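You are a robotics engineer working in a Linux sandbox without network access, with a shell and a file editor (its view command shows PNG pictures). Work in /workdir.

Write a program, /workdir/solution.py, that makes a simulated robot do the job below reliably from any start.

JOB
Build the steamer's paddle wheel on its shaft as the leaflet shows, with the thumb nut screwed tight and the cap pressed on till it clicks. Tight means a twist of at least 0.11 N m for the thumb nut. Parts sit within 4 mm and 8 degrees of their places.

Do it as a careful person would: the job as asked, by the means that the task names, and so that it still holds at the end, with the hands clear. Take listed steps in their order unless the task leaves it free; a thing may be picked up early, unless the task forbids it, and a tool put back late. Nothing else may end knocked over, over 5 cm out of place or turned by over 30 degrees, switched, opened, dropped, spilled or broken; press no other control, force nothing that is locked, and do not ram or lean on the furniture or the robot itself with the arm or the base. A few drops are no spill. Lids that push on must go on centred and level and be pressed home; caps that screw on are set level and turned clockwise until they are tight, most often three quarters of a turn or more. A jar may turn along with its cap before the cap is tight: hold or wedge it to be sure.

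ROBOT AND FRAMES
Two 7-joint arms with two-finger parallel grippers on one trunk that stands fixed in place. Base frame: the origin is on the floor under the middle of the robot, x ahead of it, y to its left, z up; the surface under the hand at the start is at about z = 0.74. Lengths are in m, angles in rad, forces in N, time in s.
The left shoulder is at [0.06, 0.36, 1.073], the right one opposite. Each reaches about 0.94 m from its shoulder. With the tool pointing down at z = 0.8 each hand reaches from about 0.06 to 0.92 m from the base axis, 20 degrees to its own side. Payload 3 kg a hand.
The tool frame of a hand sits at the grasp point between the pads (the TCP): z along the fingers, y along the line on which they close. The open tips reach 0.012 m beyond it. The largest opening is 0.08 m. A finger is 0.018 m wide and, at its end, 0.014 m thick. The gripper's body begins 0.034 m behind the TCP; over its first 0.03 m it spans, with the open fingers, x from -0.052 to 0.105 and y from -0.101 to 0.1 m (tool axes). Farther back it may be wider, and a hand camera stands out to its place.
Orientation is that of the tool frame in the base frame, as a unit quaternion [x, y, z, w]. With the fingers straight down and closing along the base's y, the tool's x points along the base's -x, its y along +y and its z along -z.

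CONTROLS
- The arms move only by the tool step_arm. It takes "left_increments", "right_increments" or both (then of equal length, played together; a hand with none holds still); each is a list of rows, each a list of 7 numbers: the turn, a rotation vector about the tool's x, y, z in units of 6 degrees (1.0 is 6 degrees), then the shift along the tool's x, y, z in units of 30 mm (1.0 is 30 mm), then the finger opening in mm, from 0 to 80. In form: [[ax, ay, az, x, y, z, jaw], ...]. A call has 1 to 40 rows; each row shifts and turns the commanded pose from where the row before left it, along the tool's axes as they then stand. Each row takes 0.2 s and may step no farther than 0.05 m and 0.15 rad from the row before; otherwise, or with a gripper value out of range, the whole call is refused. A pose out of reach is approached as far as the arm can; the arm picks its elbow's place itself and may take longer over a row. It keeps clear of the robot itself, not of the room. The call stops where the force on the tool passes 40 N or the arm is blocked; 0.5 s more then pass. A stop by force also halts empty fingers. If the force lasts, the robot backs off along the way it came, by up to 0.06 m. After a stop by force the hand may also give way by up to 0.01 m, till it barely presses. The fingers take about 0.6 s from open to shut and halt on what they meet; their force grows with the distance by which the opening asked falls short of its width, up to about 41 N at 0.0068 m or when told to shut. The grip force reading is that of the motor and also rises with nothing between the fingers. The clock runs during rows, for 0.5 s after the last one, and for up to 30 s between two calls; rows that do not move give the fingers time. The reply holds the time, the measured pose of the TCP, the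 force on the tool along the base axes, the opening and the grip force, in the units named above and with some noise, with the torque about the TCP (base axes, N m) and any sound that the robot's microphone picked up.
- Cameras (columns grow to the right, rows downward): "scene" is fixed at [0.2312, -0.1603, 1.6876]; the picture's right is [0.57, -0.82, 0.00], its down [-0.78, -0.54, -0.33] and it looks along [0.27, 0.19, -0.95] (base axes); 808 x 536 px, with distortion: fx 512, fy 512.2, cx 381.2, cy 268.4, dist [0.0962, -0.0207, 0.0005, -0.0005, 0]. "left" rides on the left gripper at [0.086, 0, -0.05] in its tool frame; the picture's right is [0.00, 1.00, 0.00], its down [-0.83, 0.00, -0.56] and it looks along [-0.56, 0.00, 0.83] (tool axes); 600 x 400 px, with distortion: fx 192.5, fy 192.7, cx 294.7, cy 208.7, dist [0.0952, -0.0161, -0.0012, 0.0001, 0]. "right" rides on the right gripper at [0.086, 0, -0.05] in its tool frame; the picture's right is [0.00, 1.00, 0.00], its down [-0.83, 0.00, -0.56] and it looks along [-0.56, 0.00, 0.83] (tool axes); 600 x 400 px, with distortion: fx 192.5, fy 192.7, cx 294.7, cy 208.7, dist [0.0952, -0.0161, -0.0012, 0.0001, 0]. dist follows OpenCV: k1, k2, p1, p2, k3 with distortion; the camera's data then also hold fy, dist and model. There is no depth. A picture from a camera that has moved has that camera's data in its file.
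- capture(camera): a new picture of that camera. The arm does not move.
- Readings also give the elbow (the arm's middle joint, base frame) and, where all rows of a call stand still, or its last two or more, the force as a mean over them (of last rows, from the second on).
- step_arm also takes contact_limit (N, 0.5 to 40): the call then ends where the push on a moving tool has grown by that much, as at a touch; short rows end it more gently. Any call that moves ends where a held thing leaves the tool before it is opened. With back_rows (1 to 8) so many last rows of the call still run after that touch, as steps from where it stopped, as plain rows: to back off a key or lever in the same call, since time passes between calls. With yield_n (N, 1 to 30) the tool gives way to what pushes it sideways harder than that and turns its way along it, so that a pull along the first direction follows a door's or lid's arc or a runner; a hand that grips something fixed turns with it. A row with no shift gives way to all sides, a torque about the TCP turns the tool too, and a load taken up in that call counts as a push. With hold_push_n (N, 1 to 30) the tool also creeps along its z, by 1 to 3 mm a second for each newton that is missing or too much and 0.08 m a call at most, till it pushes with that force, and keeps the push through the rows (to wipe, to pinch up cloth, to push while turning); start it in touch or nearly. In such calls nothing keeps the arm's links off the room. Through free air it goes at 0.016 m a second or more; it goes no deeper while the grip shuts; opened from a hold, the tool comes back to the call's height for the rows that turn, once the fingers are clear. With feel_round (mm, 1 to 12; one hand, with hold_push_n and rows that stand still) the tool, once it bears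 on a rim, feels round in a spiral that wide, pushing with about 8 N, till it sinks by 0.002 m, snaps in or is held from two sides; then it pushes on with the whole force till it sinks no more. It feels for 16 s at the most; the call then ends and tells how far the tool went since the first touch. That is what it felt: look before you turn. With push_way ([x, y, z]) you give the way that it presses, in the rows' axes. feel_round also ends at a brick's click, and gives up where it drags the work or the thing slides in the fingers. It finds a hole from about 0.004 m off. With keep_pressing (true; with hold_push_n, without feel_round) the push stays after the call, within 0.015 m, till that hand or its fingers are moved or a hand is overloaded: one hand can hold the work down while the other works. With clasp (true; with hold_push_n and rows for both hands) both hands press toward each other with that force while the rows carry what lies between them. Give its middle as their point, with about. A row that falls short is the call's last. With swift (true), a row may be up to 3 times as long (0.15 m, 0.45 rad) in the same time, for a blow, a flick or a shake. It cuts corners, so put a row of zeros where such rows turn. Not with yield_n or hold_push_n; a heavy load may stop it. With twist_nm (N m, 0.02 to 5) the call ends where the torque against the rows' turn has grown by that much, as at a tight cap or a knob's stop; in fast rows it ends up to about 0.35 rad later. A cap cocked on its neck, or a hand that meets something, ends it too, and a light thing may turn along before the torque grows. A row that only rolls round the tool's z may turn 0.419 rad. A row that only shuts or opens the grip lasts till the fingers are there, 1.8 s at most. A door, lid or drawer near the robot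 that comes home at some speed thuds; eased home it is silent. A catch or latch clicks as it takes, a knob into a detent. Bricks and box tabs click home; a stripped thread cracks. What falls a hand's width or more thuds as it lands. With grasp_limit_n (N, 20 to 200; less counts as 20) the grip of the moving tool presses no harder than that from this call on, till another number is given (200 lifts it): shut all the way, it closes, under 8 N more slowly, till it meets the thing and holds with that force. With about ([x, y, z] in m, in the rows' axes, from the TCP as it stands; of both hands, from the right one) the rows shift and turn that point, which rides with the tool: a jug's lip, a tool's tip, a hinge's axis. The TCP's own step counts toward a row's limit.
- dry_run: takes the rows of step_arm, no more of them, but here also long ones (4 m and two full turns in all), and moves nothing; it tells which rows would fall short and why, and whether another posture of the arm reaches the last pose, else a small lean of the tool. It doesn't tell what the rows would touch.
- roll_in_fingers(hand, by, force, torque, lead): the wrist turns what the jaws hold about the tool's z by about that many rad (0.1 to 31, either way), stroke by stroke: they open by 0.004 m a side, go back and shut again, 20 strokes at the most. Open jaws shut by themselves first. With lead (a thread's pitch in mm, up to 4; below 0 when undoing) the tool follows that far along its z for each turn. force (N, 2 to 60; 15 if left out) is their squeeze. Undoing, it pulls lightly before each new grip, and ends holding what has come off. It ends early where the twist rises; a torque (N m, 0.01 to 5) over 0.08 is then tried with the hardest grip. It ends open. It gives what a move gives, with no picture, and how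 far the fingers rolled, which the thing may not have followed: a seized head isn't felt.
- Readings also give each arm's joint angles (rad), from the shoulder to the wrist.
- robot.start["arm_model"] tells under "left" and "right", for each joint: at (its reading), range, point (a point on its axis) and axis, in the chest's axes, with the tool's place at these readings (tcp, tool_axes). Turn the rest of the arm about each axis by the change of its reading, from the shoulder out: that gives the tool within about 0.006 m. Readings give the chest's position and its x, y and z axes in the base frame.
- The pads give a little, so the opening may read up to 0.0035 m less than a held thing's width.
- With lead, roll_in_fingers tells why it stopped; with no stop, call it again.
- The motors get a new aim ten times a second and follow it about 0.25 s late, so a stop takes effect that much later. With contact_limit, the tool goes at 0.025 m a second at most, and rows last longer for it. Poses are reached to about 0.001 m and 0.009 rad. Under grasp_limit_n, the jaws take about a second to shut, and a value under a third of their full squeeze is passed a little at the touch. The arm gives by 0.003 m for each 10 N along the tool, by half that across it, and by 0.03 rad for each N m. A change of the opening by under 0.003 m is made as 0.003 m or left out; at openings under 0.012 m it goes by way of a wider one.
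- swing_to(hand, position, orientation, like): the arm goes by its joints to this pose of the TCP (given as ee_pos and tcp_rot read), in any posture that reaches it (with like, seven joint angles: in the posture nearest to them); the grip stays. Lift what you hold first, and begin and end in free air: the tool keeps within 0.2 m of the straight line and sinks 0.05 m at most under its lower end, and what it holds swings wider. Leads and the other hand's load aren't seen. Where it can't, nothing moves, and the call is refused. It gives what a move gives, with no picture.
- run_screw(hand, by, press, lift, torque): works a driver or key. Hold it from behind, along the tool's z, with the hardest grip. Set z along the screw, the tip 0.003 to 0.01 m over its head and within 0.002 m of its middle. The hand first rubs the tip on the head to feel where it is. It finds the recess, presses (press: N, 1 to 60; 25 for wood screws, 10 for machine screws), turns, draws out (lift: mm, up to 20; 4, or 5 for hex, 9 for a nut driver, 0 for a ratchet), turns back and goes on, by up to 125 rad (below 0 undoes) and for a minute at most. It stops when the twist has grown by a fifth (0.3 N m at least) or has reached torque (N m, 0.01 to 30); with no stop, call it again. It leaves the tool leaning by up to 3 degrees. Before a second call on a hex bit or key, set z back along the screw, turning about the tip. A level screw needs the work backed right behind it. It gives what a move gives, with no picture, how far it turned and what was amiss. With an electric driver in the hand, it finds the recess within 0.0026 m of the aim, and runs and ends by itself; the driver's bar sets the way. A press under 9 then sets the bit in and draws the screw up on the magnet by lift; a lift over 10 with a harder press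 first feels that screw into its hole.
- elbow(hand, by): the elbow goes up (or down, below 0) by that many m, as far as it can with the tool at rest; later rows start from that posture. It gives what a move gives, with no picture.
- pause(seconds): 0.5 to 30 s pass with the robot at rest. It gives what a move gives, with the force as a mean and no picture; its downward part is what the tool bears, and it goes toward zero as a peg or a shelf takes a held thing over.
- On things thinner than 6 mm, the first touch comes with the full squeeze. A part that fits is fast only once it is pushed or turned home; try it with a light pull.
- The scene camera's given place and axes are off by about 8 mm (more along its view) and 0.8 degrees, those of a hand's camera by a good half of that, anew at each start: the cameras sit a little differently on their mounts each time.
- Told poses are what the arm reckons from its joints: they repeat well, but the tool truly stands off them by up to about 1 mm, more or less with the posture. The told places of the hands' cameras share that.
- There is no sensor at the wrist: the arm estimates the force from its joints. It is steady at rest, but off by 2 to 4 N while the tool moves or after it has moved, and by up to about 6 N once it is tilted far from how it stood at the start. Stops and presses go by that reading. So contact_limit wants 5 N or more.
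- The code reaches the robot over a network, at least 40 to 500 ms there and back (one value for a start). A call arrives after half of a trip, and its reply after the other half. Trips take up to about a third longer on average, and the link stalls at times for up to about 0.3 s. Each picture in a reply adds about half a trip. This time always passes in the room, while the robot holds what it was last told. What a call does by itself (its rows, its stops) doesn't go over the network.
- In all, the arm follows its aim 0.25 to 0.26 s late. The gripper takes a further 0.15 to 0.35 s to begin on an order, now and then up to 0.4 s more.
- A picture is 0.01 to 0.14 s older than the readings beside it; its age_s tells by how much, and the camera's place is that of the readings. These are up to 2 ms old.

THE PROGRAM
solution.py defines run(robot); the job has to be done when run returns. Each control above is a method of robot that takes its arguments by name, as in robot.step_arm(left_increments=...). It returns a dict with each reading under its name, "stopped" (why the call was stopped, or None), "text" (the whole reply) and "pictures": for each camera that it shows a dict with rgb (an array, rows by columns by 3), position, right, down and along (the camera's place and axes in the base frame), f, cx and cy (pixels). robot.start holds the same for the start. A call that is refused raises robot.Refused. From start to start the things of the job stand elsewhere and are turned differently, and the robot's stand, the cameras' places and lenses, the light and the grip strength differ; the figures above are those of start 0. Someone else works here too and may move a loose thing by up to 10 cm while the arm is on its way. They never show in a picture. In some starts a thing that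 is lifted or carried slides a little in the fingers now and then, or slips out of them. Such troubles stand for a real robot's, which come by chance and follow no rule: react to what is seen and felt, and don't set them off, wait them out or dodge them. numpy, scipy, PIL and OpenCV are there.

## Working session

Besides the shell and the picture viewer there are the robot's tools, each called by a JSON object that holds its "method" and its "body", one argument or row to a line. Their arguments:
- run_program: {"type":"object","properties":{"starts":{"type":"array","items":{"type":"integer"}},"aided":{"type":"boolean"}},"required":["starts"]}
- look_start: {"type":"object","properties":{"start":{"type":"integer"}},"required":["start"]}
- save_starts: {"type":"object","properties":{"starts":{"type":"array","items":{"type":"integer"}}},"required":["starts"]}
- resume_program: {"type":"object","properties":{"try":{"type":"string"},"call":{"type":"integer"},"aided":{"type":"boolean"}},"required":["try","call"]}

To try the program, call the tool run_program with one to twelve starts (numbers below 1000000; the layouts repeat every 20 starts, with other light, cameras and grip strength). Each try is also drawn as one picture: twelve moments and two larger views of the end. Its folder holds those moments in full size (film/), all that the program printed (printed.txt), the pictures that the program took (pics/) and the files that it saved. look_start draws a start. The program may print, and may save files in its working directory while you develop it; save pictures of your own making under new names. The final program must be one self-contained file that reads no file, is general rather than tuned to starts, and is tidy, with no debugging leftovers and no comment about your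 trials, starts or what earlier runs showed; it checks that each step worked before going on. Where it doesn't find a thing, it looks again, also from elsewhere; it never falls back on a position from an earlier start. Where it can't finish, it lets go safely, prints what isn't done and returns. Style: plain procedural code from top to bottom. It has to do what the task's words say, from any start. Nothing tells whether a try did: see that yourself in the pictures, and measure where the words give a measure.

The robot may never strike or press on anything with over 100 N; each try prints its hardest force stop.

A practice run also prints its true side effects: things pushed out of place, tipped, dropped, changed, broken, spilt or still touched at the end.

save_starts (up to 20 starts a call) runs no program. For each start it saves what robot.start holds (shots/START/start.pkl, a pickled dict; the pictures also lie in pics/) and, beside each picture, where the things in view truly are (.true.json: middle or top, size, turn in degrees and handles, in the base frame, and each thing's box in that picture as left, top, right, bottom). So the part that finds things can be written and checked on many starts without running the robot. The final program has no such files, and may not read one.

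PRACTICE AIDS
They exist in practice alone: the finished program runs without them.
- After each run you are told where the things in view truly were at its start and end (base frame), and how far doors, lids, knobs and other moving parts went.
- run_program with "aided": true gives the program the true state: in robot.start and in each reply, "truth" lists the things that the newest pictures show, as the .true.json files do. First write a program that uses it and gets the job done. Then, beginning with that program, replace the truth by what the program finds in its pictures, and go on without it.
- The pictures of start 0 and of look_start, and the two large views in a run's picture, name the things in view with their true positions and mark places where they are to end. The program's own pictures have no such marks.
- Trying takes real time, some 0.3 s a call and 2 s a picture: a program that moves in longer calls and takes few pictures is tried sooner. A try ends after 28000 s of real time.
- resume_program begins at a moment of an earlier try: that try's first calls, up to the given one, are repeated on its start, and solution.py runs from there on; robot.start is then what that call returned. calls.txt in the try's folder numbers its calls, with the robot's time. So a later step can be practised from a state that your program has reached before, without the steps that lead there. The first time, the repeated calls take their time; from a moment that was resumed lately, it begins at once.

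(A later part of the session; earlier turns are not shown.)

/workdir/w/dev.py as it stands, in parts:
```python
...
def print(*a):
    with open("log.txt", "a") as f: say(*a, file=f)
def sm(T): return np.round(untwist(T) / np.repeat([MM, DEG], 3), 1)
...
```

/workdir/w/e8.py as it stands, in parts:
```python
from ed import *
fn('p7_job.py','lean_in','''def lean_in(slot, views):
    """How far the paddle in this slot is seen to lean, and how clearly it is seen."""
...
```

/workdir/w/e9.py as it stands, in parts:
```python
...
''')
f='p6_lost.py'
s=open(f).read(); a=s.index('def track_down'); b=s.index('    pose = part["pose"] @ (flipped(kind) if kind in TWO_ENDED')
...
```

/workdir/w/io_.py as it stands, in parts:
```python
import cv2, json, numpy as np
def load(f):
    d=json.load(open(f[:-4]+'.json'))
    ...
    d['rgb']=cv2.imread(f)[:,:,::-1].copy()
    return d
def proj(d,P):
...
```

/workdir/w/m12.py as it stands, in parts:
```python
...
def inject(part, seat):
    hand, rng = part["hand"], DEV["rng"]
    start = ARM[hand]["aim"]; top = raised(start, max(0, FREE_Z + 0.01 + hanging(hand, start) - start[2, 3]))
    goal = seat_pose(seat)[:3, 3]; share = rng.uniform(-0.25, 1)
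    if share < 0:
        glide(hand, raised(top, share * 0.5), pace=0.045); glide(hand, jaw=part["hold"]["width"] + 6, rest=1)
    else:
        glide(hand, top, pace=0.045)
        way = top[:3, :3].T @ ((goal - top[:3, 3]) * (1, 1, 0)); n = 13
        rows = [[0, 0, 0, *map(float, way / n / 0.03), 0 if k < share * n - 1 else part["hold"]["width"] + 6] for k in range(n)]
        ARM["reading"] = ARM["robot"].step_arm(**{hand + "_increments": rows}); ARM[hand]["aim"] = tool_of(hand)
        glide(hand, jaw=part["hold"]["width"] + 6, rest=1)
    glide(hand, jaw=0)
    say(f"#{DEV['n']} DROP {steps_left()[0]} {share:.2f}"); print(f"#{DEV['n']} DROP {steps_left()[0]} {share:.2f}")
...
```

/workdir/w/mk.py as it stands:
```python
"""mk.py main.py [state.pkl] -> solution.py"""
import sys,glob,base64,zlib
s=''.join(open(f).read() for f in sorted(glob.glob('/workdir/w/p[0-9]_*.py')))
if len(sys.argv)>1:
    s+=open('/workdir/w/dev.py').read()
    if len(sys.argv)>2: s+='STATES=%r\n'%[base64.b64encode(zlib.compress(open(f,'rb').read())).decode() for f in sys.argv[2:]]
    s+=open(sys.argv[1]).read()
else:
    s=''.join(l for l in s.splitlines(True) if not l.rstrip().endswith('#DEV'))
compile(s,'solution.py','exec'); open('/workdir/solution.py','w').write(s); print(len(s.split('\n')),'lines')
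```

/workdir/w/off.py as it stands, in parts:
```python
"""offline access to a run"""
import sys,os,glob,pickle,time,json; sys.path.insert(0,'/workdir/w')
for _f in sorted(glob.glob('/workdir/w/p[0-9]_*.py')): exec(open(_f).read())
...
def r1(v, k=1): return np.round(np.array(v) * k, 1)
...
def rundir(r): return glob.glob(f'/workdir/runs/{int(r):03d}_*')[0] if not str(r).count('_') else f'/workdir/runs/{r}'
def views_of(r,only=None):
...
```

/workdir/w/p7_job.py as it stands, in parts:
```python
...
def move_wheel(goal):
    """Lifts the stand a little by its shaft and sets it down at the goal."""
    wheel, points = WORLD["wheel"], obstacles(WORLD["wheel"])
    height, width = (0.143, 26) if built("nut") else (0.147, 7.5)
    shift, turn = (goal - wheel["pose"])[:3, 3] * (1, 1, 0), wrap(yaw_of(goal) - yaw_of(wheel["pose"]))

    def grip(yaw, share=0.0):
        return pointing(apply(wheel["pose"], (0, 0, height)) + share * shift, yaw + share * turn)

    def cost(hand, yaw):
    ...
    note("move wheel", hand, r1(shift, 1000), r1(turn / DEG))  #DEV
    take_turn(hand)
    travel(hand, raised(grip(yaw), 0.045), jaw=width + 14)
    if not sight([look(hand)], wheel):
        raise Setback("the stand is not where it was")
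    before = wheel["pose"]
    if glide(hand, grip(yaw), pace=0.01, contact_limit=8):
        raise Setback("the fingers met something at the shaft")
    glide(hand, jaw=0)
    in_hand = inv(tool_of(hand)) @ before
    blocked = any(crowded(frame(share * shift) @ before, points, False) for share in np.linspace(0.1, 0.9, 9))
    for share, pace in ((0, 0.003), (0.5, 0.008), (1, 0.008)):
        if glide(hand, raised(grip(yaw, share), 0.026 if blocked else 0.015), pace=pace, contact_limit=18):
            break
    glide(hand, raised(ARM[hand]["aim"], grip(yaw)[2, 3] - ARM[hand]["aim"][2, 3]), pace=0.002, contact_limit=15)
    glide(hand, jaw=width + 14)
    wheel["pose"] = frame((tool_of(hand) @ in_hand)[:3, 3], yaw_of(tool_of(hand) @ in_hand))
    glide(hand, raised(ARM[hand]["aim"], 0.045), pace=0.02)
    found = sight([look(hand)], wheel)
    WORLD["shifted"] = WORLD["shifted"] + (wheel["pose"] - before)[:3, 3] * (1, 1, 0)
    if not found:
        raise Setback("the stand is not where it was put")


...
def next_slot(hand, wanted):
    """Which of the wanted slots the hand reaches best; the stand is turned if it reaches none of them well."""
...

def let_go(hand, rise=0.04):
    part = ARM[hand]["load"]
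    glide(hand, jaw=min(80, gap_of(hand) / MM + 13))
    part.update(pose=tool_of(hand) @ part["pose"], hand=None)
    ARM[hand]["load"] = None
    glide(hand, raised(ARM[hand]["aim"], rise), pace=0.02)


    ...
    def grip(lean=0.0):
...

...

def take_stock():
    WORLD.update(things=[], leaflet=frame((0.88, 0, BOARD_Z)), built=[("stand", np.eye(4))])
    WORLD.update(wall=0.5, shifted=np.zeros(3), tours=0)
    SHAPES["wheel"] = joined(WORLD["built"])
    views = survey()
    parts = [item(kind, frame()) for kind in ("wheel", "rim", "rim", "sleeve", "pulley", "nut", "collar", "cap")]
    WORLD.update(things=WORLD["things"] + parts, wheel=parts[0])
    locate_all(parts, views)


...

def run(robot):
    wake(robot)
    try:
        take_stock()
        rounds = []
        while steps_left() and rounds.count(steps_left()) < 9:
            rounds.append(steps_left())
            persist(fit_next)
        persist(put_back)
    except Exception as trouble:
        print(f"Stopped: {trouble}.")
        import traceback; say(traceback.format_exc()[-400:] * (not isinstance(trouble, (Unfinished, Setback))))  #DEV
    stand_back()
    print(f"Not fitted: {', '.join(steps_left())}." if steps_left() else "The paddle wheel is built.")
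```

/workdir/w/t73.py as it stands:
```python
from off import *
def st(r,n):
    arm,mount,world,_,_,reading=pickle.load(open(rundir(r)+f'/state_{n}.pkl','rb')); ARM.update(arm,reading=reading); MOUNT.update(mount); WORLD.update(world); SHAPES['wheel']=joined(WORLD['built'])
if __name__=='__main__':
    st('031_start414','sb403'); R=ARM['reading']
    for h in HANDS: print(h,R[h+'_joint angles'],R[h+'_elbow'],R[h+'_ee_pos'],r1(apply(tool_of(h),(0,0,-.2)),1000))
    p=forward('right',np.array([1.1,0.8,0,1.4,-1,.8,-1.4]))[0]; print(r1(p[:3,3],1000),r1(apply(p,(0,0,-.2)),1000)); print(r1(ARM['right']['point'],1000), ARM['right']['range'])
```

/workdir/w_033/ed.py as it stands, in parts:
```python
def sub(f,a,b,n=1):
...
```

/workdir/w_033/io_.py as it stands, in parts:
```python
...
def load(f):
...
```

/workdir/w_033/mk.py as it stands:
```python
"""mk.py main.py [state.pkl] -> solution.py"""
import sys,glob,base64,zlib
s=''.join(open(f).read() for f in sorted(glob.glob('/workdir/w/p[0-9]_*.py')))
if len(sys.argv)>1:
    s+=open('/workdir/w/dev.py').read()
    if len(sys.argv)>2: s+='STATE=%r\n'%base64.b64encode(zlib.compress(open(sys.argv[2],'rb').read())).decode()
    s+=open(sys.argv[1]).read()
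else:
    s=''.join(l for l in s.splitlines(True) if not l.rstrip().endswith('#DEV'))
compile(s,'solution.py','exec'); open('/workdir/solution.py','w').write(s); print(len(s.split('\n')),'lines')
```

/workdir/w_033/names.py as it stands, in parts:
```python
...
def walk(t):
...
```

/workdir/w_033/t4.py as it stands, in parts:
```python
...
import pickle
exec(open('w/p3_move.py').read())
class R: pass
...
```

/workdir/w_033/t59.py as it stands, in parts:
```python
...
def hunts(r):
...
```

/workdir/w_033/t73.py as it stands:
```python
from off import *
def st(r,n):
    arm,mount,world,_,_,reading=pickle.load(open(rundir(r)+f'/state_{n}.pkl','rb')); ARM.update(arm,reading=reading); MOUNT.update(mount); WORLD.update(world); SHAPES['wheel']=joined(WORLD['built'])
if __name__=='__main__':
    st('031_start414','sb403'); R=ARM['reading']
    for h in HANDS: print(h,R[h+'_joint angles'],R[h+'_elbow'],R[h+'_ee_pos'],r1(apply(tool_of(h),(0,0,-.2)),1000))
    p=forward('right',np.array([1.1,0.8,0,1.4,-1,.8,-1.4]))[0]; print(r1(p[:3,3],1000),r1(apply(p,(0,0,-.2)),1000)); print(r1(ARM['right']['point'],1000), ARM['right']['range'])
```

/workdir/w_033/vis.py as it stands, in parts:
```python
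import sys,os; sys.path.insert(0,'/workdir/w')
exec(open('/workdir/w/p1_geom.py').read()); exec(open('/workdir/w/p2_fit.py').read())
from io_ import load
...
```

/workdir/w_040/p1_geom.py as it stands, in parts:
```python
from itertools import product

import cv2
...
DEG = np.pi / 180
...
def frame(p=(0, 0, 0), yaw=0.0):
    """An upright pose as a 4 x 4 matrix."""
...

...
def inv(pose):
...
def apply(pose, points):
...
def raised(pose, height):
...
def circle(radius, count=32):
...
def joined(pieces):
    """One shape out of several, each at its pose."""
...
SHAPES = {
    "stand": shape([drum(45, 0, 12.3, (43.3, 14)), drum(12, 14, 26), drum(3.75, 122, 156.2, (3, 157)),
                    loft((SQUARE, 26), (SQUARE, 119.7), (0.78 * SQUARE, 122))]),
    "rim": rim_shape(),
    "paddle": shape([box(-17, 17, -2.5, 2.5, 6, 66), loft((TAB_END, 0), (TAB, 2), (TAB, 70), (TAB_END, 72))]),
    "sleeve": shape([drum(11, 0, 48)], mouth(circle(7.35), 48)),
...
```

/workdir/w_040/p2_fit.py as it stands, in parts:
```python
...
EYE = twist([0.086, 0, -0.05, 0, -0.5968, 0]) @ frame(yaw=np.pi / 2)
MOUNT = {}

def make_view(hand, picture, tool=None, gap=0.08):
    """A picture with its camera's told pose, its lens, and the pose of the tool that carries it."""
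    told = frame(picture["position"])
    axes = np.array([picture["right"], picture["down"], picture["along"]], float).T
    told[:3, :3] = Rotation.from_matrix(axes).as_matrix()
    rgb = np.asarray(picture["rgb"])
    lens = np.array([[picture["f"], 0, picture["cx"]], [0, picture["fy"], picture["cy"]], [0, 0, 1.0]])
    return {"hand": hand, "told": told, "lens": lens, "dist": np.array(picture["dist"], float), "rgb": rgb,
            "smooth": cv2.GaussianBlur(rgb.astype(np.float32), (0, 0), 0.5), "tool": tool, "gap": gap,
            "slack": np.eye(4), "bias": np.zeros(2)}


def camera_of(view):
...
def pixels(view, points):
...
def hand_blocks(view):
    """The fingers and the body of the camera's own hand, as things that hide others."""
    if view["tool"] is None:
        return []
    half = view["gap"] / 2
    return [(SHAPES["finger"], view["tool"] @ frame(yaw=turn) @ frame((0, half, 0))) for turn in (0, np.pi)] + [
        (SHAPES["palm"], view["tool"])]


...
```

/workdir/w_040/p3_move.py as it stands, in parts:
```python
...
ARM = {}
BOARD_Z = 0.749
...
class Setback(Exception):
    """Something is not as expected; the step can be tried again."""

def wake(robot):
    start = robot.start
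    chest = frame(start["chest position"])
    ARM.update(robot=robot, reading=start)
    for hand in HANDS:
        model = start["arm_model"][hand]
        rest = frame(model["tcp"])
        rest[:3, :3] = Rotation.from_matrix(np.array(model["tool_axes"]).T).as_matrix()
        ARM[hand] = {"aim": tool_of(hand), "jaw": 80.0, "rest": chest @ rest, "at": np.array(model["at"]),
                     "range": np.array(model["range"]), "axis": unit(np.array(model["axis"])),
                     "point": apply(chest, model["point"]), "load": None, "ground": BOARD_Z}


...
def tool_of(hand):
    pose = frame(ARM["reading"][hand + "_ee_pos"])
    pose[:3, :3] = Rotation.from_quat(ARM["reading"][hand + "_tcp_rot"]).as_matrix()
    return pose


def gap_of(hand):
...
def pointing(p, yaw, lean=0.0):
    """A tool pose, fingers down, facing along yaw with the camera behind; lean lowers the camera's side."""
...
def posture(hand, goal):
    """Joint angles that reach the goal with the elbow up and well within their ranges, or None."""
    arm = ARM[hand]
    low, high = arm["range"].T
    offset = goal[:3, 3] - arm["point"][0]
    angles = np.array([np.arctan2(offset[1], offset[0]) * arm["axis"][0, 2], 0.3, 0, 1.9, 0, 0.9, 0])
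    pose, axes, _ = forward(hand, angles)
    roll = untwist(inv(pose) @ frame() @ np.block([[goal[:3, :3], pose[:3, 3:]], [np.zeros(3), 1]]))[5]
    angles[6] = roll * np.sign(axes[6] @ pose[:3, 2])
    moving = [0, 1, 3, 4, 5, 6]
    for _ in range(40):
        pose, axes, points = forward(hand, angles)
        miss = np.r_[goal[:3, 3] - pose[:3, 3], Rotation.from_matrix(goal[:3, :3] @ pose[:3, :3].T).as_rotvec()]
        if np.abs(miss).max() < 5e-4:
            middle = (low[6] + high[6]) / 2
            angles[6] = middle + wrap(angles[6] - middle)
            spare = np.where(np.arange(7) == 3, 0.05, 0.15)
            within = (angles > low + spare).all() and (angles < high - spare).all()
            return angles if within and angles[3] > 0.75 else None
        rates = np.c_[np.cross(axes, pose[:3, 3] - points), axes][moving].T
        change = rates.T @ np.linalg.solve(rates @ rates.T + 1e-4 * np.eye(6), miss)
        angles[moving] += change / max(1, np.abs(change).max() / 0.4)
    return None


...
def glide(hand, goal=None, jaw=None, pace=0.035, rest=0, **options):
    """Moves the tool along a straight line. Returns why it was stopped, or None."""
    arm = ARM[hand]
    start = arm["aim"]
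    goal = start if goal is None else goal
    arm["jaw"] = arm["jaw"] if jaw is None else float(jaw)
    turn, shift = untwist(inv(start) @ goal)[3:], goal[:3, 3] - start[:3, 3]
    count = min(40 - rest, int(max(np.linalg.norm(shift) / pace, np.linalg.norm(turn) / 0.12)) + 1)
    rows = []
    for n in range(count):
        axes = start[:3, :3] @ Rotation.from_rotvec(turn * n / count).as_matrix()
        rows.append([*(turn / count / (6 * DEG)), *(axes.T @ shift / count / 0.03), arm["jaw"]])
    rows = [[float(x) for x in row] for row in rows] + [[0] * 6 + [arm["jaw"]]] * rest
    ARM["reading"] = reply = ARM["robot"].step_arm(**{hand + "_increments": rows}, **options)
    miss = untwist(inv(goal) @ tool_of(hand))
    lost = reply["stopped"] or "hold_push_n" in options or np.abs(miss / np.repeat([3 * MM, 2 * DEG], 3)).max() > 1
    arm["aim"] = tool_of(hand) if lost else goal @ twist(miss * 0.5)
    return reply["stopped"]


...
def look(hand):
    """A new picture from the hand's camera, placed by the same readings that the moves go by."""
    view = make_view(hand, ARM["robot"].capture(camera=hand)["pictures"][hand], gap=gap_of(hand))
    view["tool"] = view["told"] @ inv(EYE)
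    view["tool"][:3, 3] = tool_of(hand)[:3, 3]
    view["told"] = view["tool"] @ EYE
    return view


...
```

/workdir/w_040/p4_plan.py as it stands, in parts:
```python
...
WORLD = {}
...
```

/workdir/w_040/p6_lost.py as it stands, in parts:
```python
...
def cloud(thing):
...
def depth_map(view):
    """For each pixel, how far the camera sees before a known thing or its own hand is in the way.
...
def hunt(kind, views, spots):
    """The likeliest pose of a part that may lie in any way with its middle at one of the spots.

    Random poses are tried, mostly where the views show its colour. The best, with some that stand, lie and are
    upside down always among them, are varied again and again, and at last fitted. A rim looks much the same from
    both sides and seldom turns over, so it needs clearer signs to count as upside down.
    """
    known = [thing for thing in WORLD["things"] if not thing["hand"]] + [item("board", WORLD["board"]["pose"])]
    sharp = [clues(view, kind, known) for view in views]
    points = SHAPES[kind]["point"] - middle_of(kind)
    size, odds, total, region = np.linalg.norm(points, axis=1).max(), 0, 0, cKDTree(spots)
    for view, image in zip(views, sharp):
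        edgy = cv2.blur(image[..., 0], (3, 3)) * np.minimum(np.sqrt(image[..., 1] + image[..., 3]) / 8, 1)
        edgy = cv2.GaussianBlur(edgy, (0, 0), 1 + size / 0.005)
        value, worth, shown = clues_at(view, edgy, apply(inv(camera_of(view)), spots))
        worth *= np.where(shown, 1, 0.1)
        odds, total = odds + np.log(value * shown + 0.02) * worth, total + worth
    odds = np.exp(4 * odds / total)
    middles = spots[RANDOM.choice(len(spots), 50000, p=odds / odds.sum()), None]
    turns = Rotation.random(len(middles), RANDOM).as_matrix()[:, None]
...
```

```bash
cd /workdir/w && cat > /tmp/e.py <<'EOF'
import sys; sys.path.insert(0,'/workdir/w')
from ed import *
sub('p6_lost.py','''    size, odds, total, region = np.linalg.norm(points, axis=1).max(), 0, 0, cKDTree(spots)
''','''    size, solids = np.linalg.norm(points, axis=1).max(), cKDTree(np.vstack([cloud(thing) for thing in known]))
    gaps = np.minimum(spots[:, 2] - BOARD_Z, solids.query(spots, distance_upper_bound=size)[0])
    spots = spots[gaps <= max(size, gaps.min())]
    odds, total, region = 0, 0, cKDTree(spots)
''')
sub('p6_lost.py','''    """The likeliest pose of a part that may lie in any way with its middle at one of the spots.
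''','''    """The likeliest pose of a part that may lie in any way with its middle at one of the spots, but not in the air.
''')
sub('p7_job.py','''    glide(hand, jaw=0)
    in_hand = inv(tool_of(hand)) @ before
''','''    unladen = ARM["reading"][hand + "_contact_force"][2]
    glide(hand, jaw=0)
    in_hand = inv(tool_of(hand)) @ before
''')
sub('p7_job.py','''    for share, pace in ((0, 0.003), (0.5, 0.008), (1, 0.008)):
        if glide(hand, raised(grip(yaw, share), 0.026 if blocked else 0.015), pace=pace, contact_limit=18):
            break
''','''    for share in np.linspace(0, 1, 3 + int(np.linalg.norm(shift) / 0.035)):
        lifted = raised(grip(yaw, share), 0.026 if blocked else 0.015)
        stopped = glide(hand, lifted, pace=0.008 if share else 0.003, contact_limit=18)
        borne = not stopped and ARM["reading"][hand + "_contact_force"][2] < unladen - 3.5
        if not borne:
            break
''')
sub('p7_job.py','''    if not found:
        raise Setback("the stand is not where it was put")
''','''    if not (borne and found):
        raise Setback("the stand has not come to its new place")
''')
sub('p7_job.py','''    """Lifts the stand a little by its shaft and sets it down at the goal."""''','''    """Lifts the stand a little by its shaft and sets it down at the goal, or sooner if its weight leaves the hand."""''')
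sub('t85.py',"J=[","J=[('041_start741',0,(607,145,867)),('041_start749',4,(537,23,853)),")
EOF
python3 /tmp/e.py; time python3 t85.py
```

```text
041_start741 pulley tour [307, 310, 313, 318, 321, 324]
   [770.4 314.  768.1] board [185.8 180.5  19.6] s28 m81 n181 err 255 29s
   [776.3 208.8 765.6] board [190.4  75.2  17.1] s31 m52 n184 err 207 21s
   [771.7  88.4 767.6] board [184.2 -45.1  19.1] s21 m56 n178 err 201 23s
   [386.5 119.  767.9] board [-200.6   -9.6   19.4] s20 m46 n331 err 243 25s
041_start749 pulley tour [481, 484, 487, 492, 495, 498]
   [536.9  22.8 854.4] board [-77.9  26.1 105.2] s42 m94 n626 err 1 28s
039_start724 cap tour [474, 477, 480, 485, 488, 491]
   [726.7 -11.  758.4] board [108.2  32.6   9. ] s37 m77 n70 err 138 29s
   [685.9 -34.5 753.1] board [67.8  8.4  3.7] s29 m55 n90 err 135 27s
   [ 734.7 -110.   856.7] board [117.7 -66.2 107.3] s28 m88 n143 err 2 26s
039_start730 pulley tour [545, 548, 551, 556, 559, 562]
   [669.8 -33.  854.1] board [  1.6 -13.3 105.1] s47 m89 n872 err 1 27s
039_start722 paddle tour [198, 201, 204, 209, 212, 215]
   [502.  -44.8 754.1] board [33.  -7.3  5.4] s28 m65 n297 err 86 26s
   [507.6 -61.9 767.8] board [ 40.3 -23.7  19. ] s24 m58 n262 err 93 25s
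   [ 293.7 -215.3  780.3] board [-155.9 -199.1   31.5] s24 m47 n349 err 229 21s
   [ 287.2 -237.9  780.8] board [-159.9 -222.2   32. ] s36 m54 n292 err 252 23s
039_start729 nut tour [445, 448, 451, 456, 459, 462]
   [544.   33.1 846.6] board [-70.9  36.7  97.8] s32 m77 n260 err 5 32s
038_start702 paddle tour [411, 414, 417, 422, 425, 428]
   [ 399.7 -247.3  765.5] board [ -47.4 -219.5   16.5] s48 m77 n779 err 7 28s
038_start715 paddle tour [110, 113, 116, 121, 124, 127]
   [ 629.8 -144.2  759.4] board [  68.6 -220.    10.6] s37 m92 n406 err 1 24s
038_start705 paddle tour [347, 350, 353, 358, 361, 364]
   [658.1 141.9 806.4] board [142.4 -21.7  57.5] s26 m65 n160 err 33 27s
   [521.3 -26.  788.5] board [   5.6 -189.5   39.6] s24 m44 n773 err 188 22s
   [526.2 -19.5 754. ] board [  10.5 -183.1    5.1] s21 m83 n277 err 185 21s
   [314.2 -65.4 776.6] board [-201.5 -228.9   27.7] s28 m57 n390 err 370 17s
038_start708 sleeve tour [83, 86, 89, 94, 97, 100]
   [523.6 158.3 817. ] board [-92.4  -6.6  68.5] s40 m94 n552 err 0 27s
038_start703 nut tour [281, 284, 287, 292, 295, 298]
   [650.  -29.1 802.5] board [34.8  7.5 53.7] s14 m43 n278 err 47 26s
   [661.5 -18.2 764.6] board [46.4 18.5 15.9] s13 m49 n57 err 15 21s
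real	4m54.581s
user	8m44.903s
sys	0m6.807s
```

```bash
cd /workdir/w && cat > t94.py <<'EOF'
from off import *
r='041_start741'; kind,guess,ns,W,M,last=pickle.loads(pickle.load(open(rundir(r)+'/hunts.pkl','rb'))[0])
WORLD.update(W); MOUNT.update(M); SHAPES['wheel']=joined(W['built'])
print(sm(inv(W['board']['pose'])@W['leaflet']))
V=views_of(r,[307,310,313,318,321,324]); ims=[]
for n,v in V.items():
    d=depth_map(v); im=v['rgb'][...,::-1].copy()
    q=pixels(v,np.array([[.7704,.314,.768],[.7763,.2088,.7656],[.607,.145,.867]]))
    zs=apply(inv(camera_of(v)),np.array([.7704,.314,.768]))[2]
    im[d<zs]=im[d<zs]*0.6+np.array([60,0,0])
    for u in q: cv2.circle(im,tuple(int(x) for x in u),12,(0,255,0),1)
    ims.append(im)
cv2.imwrite('a.png',np.vstack([np.hstack(ims[:3]),np.hstack(ims[3:])]))
EOF
python3 t94.py
```

```text
[196.93  71.48   0.47   0.    -0.     2.  ]
```

View /workdir/w/a.png

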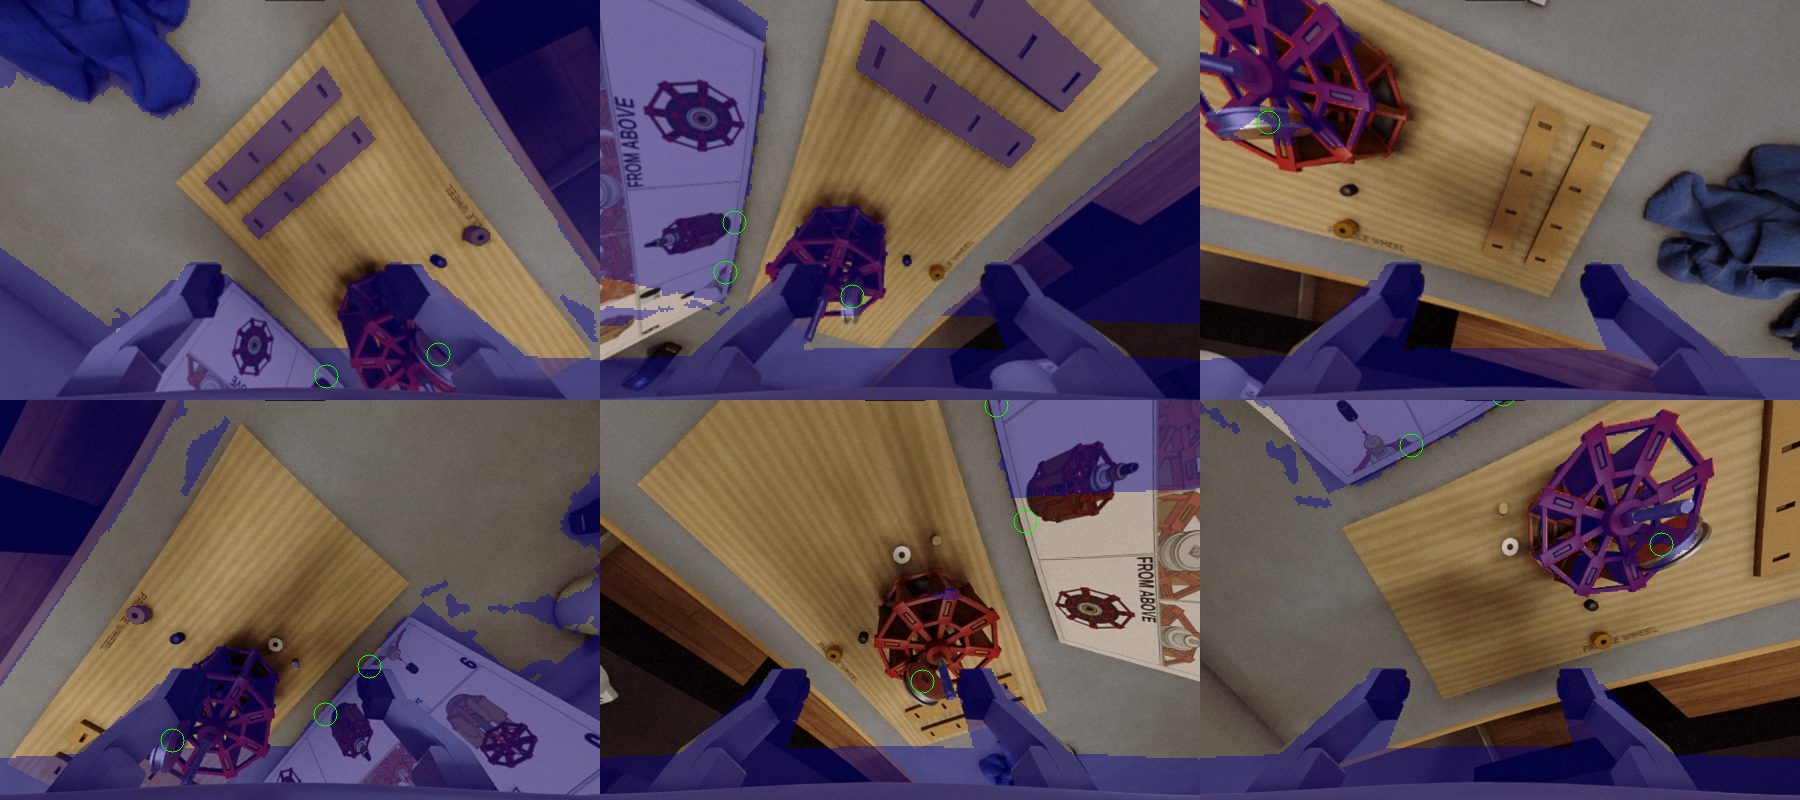

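```bash
cd /workdir/runs && for f in 0[1-4]*/log.txt; do awk -v f=${f%/*} '/DROP/{d=NR} /Setback: the [a-z]* (has left|is not in) the fingers/{ if(NR-d>4 && !seen[NR]++){w=1; k=$3} } /hunted/{ if(w){print f, k, $0; w=0} }' $f; done | sed 's/ \+/ /g' | cut -c1-150 | grep -v "tilt 180" | head -50; for d in 0[2-4]*; do [ -f $d/log.txt ] || { grep -HE "fingers" $d/printed.txt | cut -c1-100; }; done
```

```text
031_start414 collar hunted collar [ 398.1 -151.9 759. ] [ 400.2 -153.3 754.1] 88.5 [89.9 87.8] truth off [-0.2 0.3 -3.1] tilt 90
033_start527 paddle hunted paddle [ 670.4 -220.1 791.6] [ 670.5 -220.6 792.3] 139.4 [64.7 86.6] truth off [-0.5 0.6 -1.3] tilt 41
033_start527 paddle hunted paddle [ 672. -201.9 769. ] [ 674. -204.9 766.2] 91.0 [75.8 74.3] truth off [-4. 2.9 7.8] tilt 90
033_start531 rim hunted rim [440.6 180. 759. ] [441.9 179. 759. ] 0.6 [70.9 75.2] truth off [ 0.1 0. -1. ] tilt 0
033_start538 rim hunted rim [680.9 188.3 759. ] [682.1 187.4 759.3] 0.2 [71.7 90.7] truth off [-0.1 0.6 -1.3] tilt 0
038_start700 paddle hunted paddle [ 585.3 -166.8 760.2] [ 585.4 -167. 759.8] 89.9 [80.9 93.7] truth off [-0.4 -0. -0.8] tilt 90
038_start705 rim hunted rim [626.7 312. 759. ] [625.2 311.8 759.1] 0.2 [70.1 88.3] truth off [-0.2 0.2 -1.1] tilt 0
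038_start719 paddle hunted paddle [ 669.2 -147.3 787.5] [ 669.5 -147.1 788.3] 180.0 [81.3 94.5] truth off [ 0.5 0.1 -1.3] tilt 0
038_start719 rim hunted rim [558.9 270.3 759. ] [559.6 269.6 759.6] 0.2 [65.4 86.1] truth off [-0.6 0.4 -1.6] tilt 0
039_start723 paddle hunted paddle [ 553. -352.8 753. ] [ 551.6 -352.3 751.6] 82.3 [97.6 92.4] truth off [-0.6 0.3 -1.6] tilt 97
039_start723 paddle hunted paddle [ 552.7 -350.9 754.3] [ 551.6 -352.4 751.2] 97.9 [101.2 91.1] truth off [-0.6 0.4 -1.2] tilt 97
041_start742 cap hunted cap [ 399.3 -182.3 759. ] [ 399.2 -182.8 758.7] 90.7 [112.5 100. ] truth off [-0.2 -0.2 -1.7] tilt 90
041_start746 paddle hunted paddle [634.8 -73. 767.9] [634.9 -72.9 766.9] 89.9 [117.1 91. ] truth off [ 0.1 -0.1 -0.9] tilt 90
032_start507/printed.txt:Setback: the rim has left the fingers.
040_start614/printed.txt:Setback: the rim is not in the fingers.
040_start620/printed.txt:Setback: the paddle has left the fingers.
```

```bash
cd /workdir/w && cat > t95.py <<'EOF'
"""mocked move_wheel"""
from t73 import *
import off
off.note=print
W=[-10]
def glide(hand,goal=None,jaw=None,pace=0.035,rest=0,**o):
    if goal is not None: ARM[hand]['aim']=goal; ARM['reading'][hand+'_ee_pos']=goal[:3,3].tolist(); ARM['reading'][hand+'_tcp_rot']=Rotation.from_matrix(goal[:3,:3]).as_quat().tolist()
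    ARM['reading'][hand+'_contact_force']=[0,0,W[0] if o.get('contact_limit')==18 else 0]
    print('  glide',hand,None if goal is None else r1(goal[:3,3],1000),jaw,pace,o)
off.glide=glide; off.travel=lambda h,g,jaw=None: glide(h,g,jaw); off.look=lambda h:None; off.sight=lambda *a,**k:True
st('041_start747','12'); move_wheel(frame((.06,.05,0))@WORLD['wheel']['pose']); move_wheel(WORLD['wheel']['pose']@frame(yaw=-2))
W[0]=0
try: move_wheel(frame((.02,.03,0))@WORLD['wheel']['pose'])
except Setback as e: print(repr(e))
print([next_slot('right',list(range(8)))])
EOF
python3 t95.py
```

```text
move wheel left [60. 50.  0.] 0.0
  glide left [462.6  91.2 941.5] 21.5 0.035 {}
  glide left [462.6  91.2 896.5] None 0.01 {'contact_limit': 8}
  glide left None 0 0.035 {}
  glide left [462.6  91.2 922.5] None 0.003 {'contact_limit': 18}
  glide left [477.6 103.7 922.5] None 0.008 {'contact_limit': 18}
  glide left [492.6 116.2 922.5] None 0.008 {'contact_limit': 18}
  glide left [507.6 128.7 922.5] None 0.008 {'contact_limit': 18}
  glide left [522.6 141.2 922.5] None 0.008 {'contact_limit': 18}
  glide left [522.6 141.2 896.5] None 0.002 {'contact_limit': 15}
  glide left None 21.5 0.035 {}
  glide left [522.6 141.2 941.5] None 0.02 {}
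move wheel left [0. 0. 0.] -114.6
  glide left [522.6 141.2 941.5] 21.5 0.035 {}
  glide left [522.6 141.2 896.5] None 0.01 {'contact_limit': 8}
  glide left None 0 0.035 {}
  glide left [522.6 141.2 922.5] None 0.003 {'contact_limit': 18}
  glide left [522.6 141.2 922.5] None 0.008 {'contact_limit': 18}
  glide left [522.6 141.2 922.5] None 0.008 {'contact_limit': 18}
  glide left [522.6 141.2 896.5] None 0.002 {'contact_limit': 15}
  glide left None 21.5 0.035 {}
  glide left [522.6 141.2 941.5] None 0.02 {}
move wheel left [20. 30.  0.] 0.0
  glide left [522.6 141.2 941.5] 21.5 0.035 {}
  glide left [522.6 141.2 896.5] None 0.01 {'contact_limit': 8}
  glide left None 0 0.035 {}
  glide left [522.6 141.2 922.5] None 0.003 {'contact_limit': 18}
  glide left [522.6 141.2 896.5] None 0.002 {'contact_limit': 15}
  glide left None 21.5 0.035 {}
  glide left [522.6 141.2 941.5] None 0.02 {}
Setback('the stand has not come to its new place')
[4]
```

```bash
cd /workdir/w && python3 mk.py && cat > unused.py <<'EOF'
import ast
T=ast.parse(open('/workdir/solution.py').read())
defs={n.name:n for n in ast.walk(T) if isinstance(n,ast.FunctionDef)}
for name,d in defs.items():
    args=[a.arg for a in d.args.args]; opt=args[len(args)-len(d.args.defaults):]+[a.arg for a in d.args.kwonlyargs]
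    calls=[c for c in ast.walk(T) if isinstance(c,ast.Call) and getattr(c.func,'id',0)==name]
    refs=[c for c in ast.walk(T) if isinstance(c,ast.Name) and c.id==name]
    if not refs: print('never used',name)
    for o in opt:
        i=args.index(o) if o in args else 99
        if not any(len(c.args)>i or any(k.arg==o for k in c.keywords) or any(isinstance(a,ast.Starred) for a in c.args) for c in calls): print(name,o,'never given')
    if not ast.get_docstring(d) and d.end_lineno-d.lineno>9: print('no doc',name,d.end_lineno-d.lineno)
EOF
python3 unused.py; grep -n "hold_push_n\|rest\b" /workdir/solution.py; grep -n "^#\| # " /workdir/solution.py
```

```text
1904 lines
make_view tool never given
no doc wake 10
glide rest never given
let_go rise never given
no doc run 12
476:        rest = frame(model["tcp"])
477:        rest[:3, :3] = Rotation.from_matrix(np.array(model["tool_axes"]).T).as_matrix()
478:        ARM[hand] = {"aim": tool_of(hand), "jaw": 80.0, "rest": chest @ rest, "at": np.array(model["at"]),
512:    return pose @ arm["rest"], np.array(axes), np.array(points)
553:def glide(hand, goal=None, jaw=None, pace=0.035, rest=0, **options):
560:    count = min(40 - rest, int(max(np.linalg.norm(shift) / pace, np.linalg.norm(turn) / 0.12)) + 1)
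565:    rows = [[float(x) for x in row] for row in rows] + [[0] * 6 + [arm["jaw"]]] * rest
568:    lost = reply["stopped"] or "hold_push_n" in options or np.abs(miss / np.repeat([3 * MM, 2 * DEG], 3)).max() > 1
644:    """How far the hand at this pose is from the nearest of the points and the wall, and its body from the board."""
822:    """A clear view of the target from the reachable place that is nearest to the one asked for."""
13:# ---------------------------------------------------------------- poses
62:# ---------------------------------------------------------------- shapes of the parts (mm)
189:# ---------------------------------------------------------------- cameras and the fitting of shapes
454:# ---------------------------------------------------------------- the arms
606:# ---------------------------------------------------------------- room for the hand
722:# ---------------------------------------------------------------- finding the things
724:# For each kind of part: heights and radius of the discs that it fills (mm), and its colour against the wood's
725:# as logarithms of the brightness, of red over green and of blue over green, each with its spread.
988:# ---------------------------------------------------------------- finding a part that has fallen
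992:# For each round of the random search: how many poses are kept, how far they are varied (mm), and the blur (pixels).
1202:# ---------------------------------------------------------------- handling the parts
1204:# For each kind of part: the height of the grip over its foot and its width there (mm), and the turn that repeats it.
1208:# How low each part's foot is brought before it is let go, and how low it must have come by then.
1815:# ---------------------------------------------------------------- the job
```

```bash
cd /workdir/w && cat > /tmp/e.py <<'EOF'
import sys; sys.path.insert(0,'/workdir/w')
from ed import *
sub('p1_geom.py','from itertools import product\n','''"""Builds the steamer's paddle wheel on its shaft.

The hand cameras find the board and the parts by fitting the parts' shapes to the edges in their pictures. The parts
then go on in the leaflet's order: rim, sleeve, eight paddles, second rim, pulley, collar, thumb nut and cap. Each is
steered onto its seat by pictures and checked there; one that was moved or has fallen is searched for and taken again.
"""
from itertools import product
''')
sub('p3_move.py','def glide(hand, goal=None, jaw=None, pace=0.035, rest=0, **options):\n    """Moves the tool along a straight line. Returns why it was stopped, or None."""',
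 'def glide(hand, goal=None, jaw=None, pace=0.035, **options):\n    """Moves the tool along a straight line, by at most the pace in a row. Returns why it was stopped, or None."""')
sub('p3_move.py','count = min(40 - rest, int(','count = min(40, int(')
sub('p3_move.py','''        rows.append([*(turn / count / (6 * DEG)), *(axes.T @ shift / count / 0.03), arm["jaw"]])
    rows = [[float(x) for x in row] for row in rows] + [[0] * 6 + [arm["jaw"]]] * rest
''','''        rows.append(np.r_[turn / count / (6 * DEG), axes.T @ shift / count / 0.03, arm["jaw"]].tolist())
''')
sub('p3_move.py','reply["stopped"] or "hold_push_n" in options or np.abs','reply["stopped"] or np.abs')
sub('p3_move.py','inv(pose) @ frame() @ np.block','inv(pose) @ np.block')
sub('p3_move.py','def wake(robot):\n','def wake(robot):\n    """Notes the robot, its readings and the make of its arms."""\n')
sub('p3_move.py','''    view = make_view(hand, ARM["robot"].capture(camera=hand)["pictures"][hand], gap=gap_of(hand))
    view["tool"] = view["told"] @ inv(EYE)
    view["tool"][:3, 3] = tool_of(hand)[:3, 3]
    view["told"] = view["tool"] @ EYE
    return view
''','''    picture = ARM["robot"].capture(camera=hand)["pictures"][hand]
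    axes = Rotation.from_matrix(np.array([picture["right"], picture["down"], picture["along"]], float).T).as_matrix()
    tool = tool_of(hand)
    tool[:3, :3] = axes @ EYE[:3, :3].T
    return make_view(hand, picture, tool, gap_of(hand))
''')
sub('p2_fit.py','''def make_view(hand, picture, tool=None, gap=0.08):
    """A picture with its camera's told pose, its lens, and the pose of the tool that carries it."""
    told = frame(picture["position"])
    axes = np.array([picture["right"], picture["down"], picture["along"]], float).T
    told[:3, :3] = Rotation.from_matrix(axes).as_matrix()
''','''def make_view(hand, picture, tool, gap):
    """A picture with its camera's told pose, its lens, and the pose and opening of the tool that carries it."""
''')
sub('p2_fit.py','"told": told,','"told": tool @ EYE,')
sub('p2_fit.py','''    if view["tool"] is None:
        return []
''','')
sub('p7_job.py','def let_go(hand, rise=0.04):','def let_go(hand):')
sub('p7_job.py','glide(hand, raised(ARM[hand]["aim"], rise), pace=0.02)','glide(hand, raised(ARM[hand]["aim"], 0.04), pace=0.02)')
sub('p7_job.py','def run(robot):\n','def run(robot):\n    """Does the job. Whatever ends it, the hands let go and draw back, and what is left to do is printed."""\n')
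sub('p7_job.py','def take_stock():\n','def take_stock():\n    """Finds the board and all the parts on it."""\n')
s=open('m12.py').read().replace(', rest=1)','); glide(hand)'); open('m12.py','w').write(s)
EOF
python3 /tmp/e.py; python3 mk.py; awk 'length>120 {print FILENAME": "FNR": "length}' /workdir/solution.py; python3 unused.py; python3 names.py | grep -v "unused local"; cat > t96.py <<'EOF'
"""old and new look()/glide agree"""
import pickle,numpy as np,types
def mod(p):
    m=types.ModuleType('m'); exec(open(p).read(),m.__dict__); return m
a,b=mod('/workdir/runs/040_start612/solution.py'),mod('/workdir/solution.py')
S=pickle.load(open('/workdir/shots/3/start.pkl','rb'))
class R:
    start=S
    def capture(s,camera): return S
    def step_arm(s,**k): s.k=k; return dict(S,stopped=None)
out=[]
for m in (a,b):
    r=R(); m.wake(r); v=m.look('left'); m.glide('right',m.pointing((.5,-.1,.9),1,.2),30,contact_limit=5)
    out.append((v,r.k,m.ARM['right']['aim'],m.posture('left',m.pointing((.6,.1,.8),2,.3))))
print([np.abs(np.array(out[0][0][k],float)-out[1][0][k]).max() for k in out[0][0] if k!='hand'],out[0][1]==out[1][1],type(out[1][1]['right_increments'][0][0]),np.abs(out[0][3]-out[1][3]).max())
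EOF
python3 t96.py
```

```text
1907 lines
unused global []Traceback (most recent call last):
  File "/workdir/w/t96.py", line 15, in <module>
    print([np.abs(np.array(out[0][0][k],float)-out[1][0][k]).max() for k in out[0][0] if k!='hand'],out[0][1]==out[1][1],type(out[1][1]['right_increments'][0][0]),np.abs(out[0][3]-out[1][3]).max())
                                                                                                                                                                          ~~~~~~~~~^~~~~~~~~~
TypeError: unsupported operand type(s) for -: 'NoneType' and 'NoneType'
```

```bash
cd /workdir/w && sed -i 's/pointing((.6,.1,.8),2,.3)/pointing((.6,.1,.8),-.5,.3)/' t96.py && python3 t96.py && cd /workdir && rm -rf w_042 && mkdir w_042 && cp w/p?_*.py w_042/ && grep -nE "DEV|note\(|say\(|open\(" solution.py
```

```text
[np.float64(1.1102230246251565e-16), np.float64(0.0), np.float64(0.0), np.float64(0.0), np.float64(0.0), np.float64(1.1102230246251565e-16), np.float64(0.0), np.float64(0.0), np.float64(0.0)] True <class 'float'> 0.0
```

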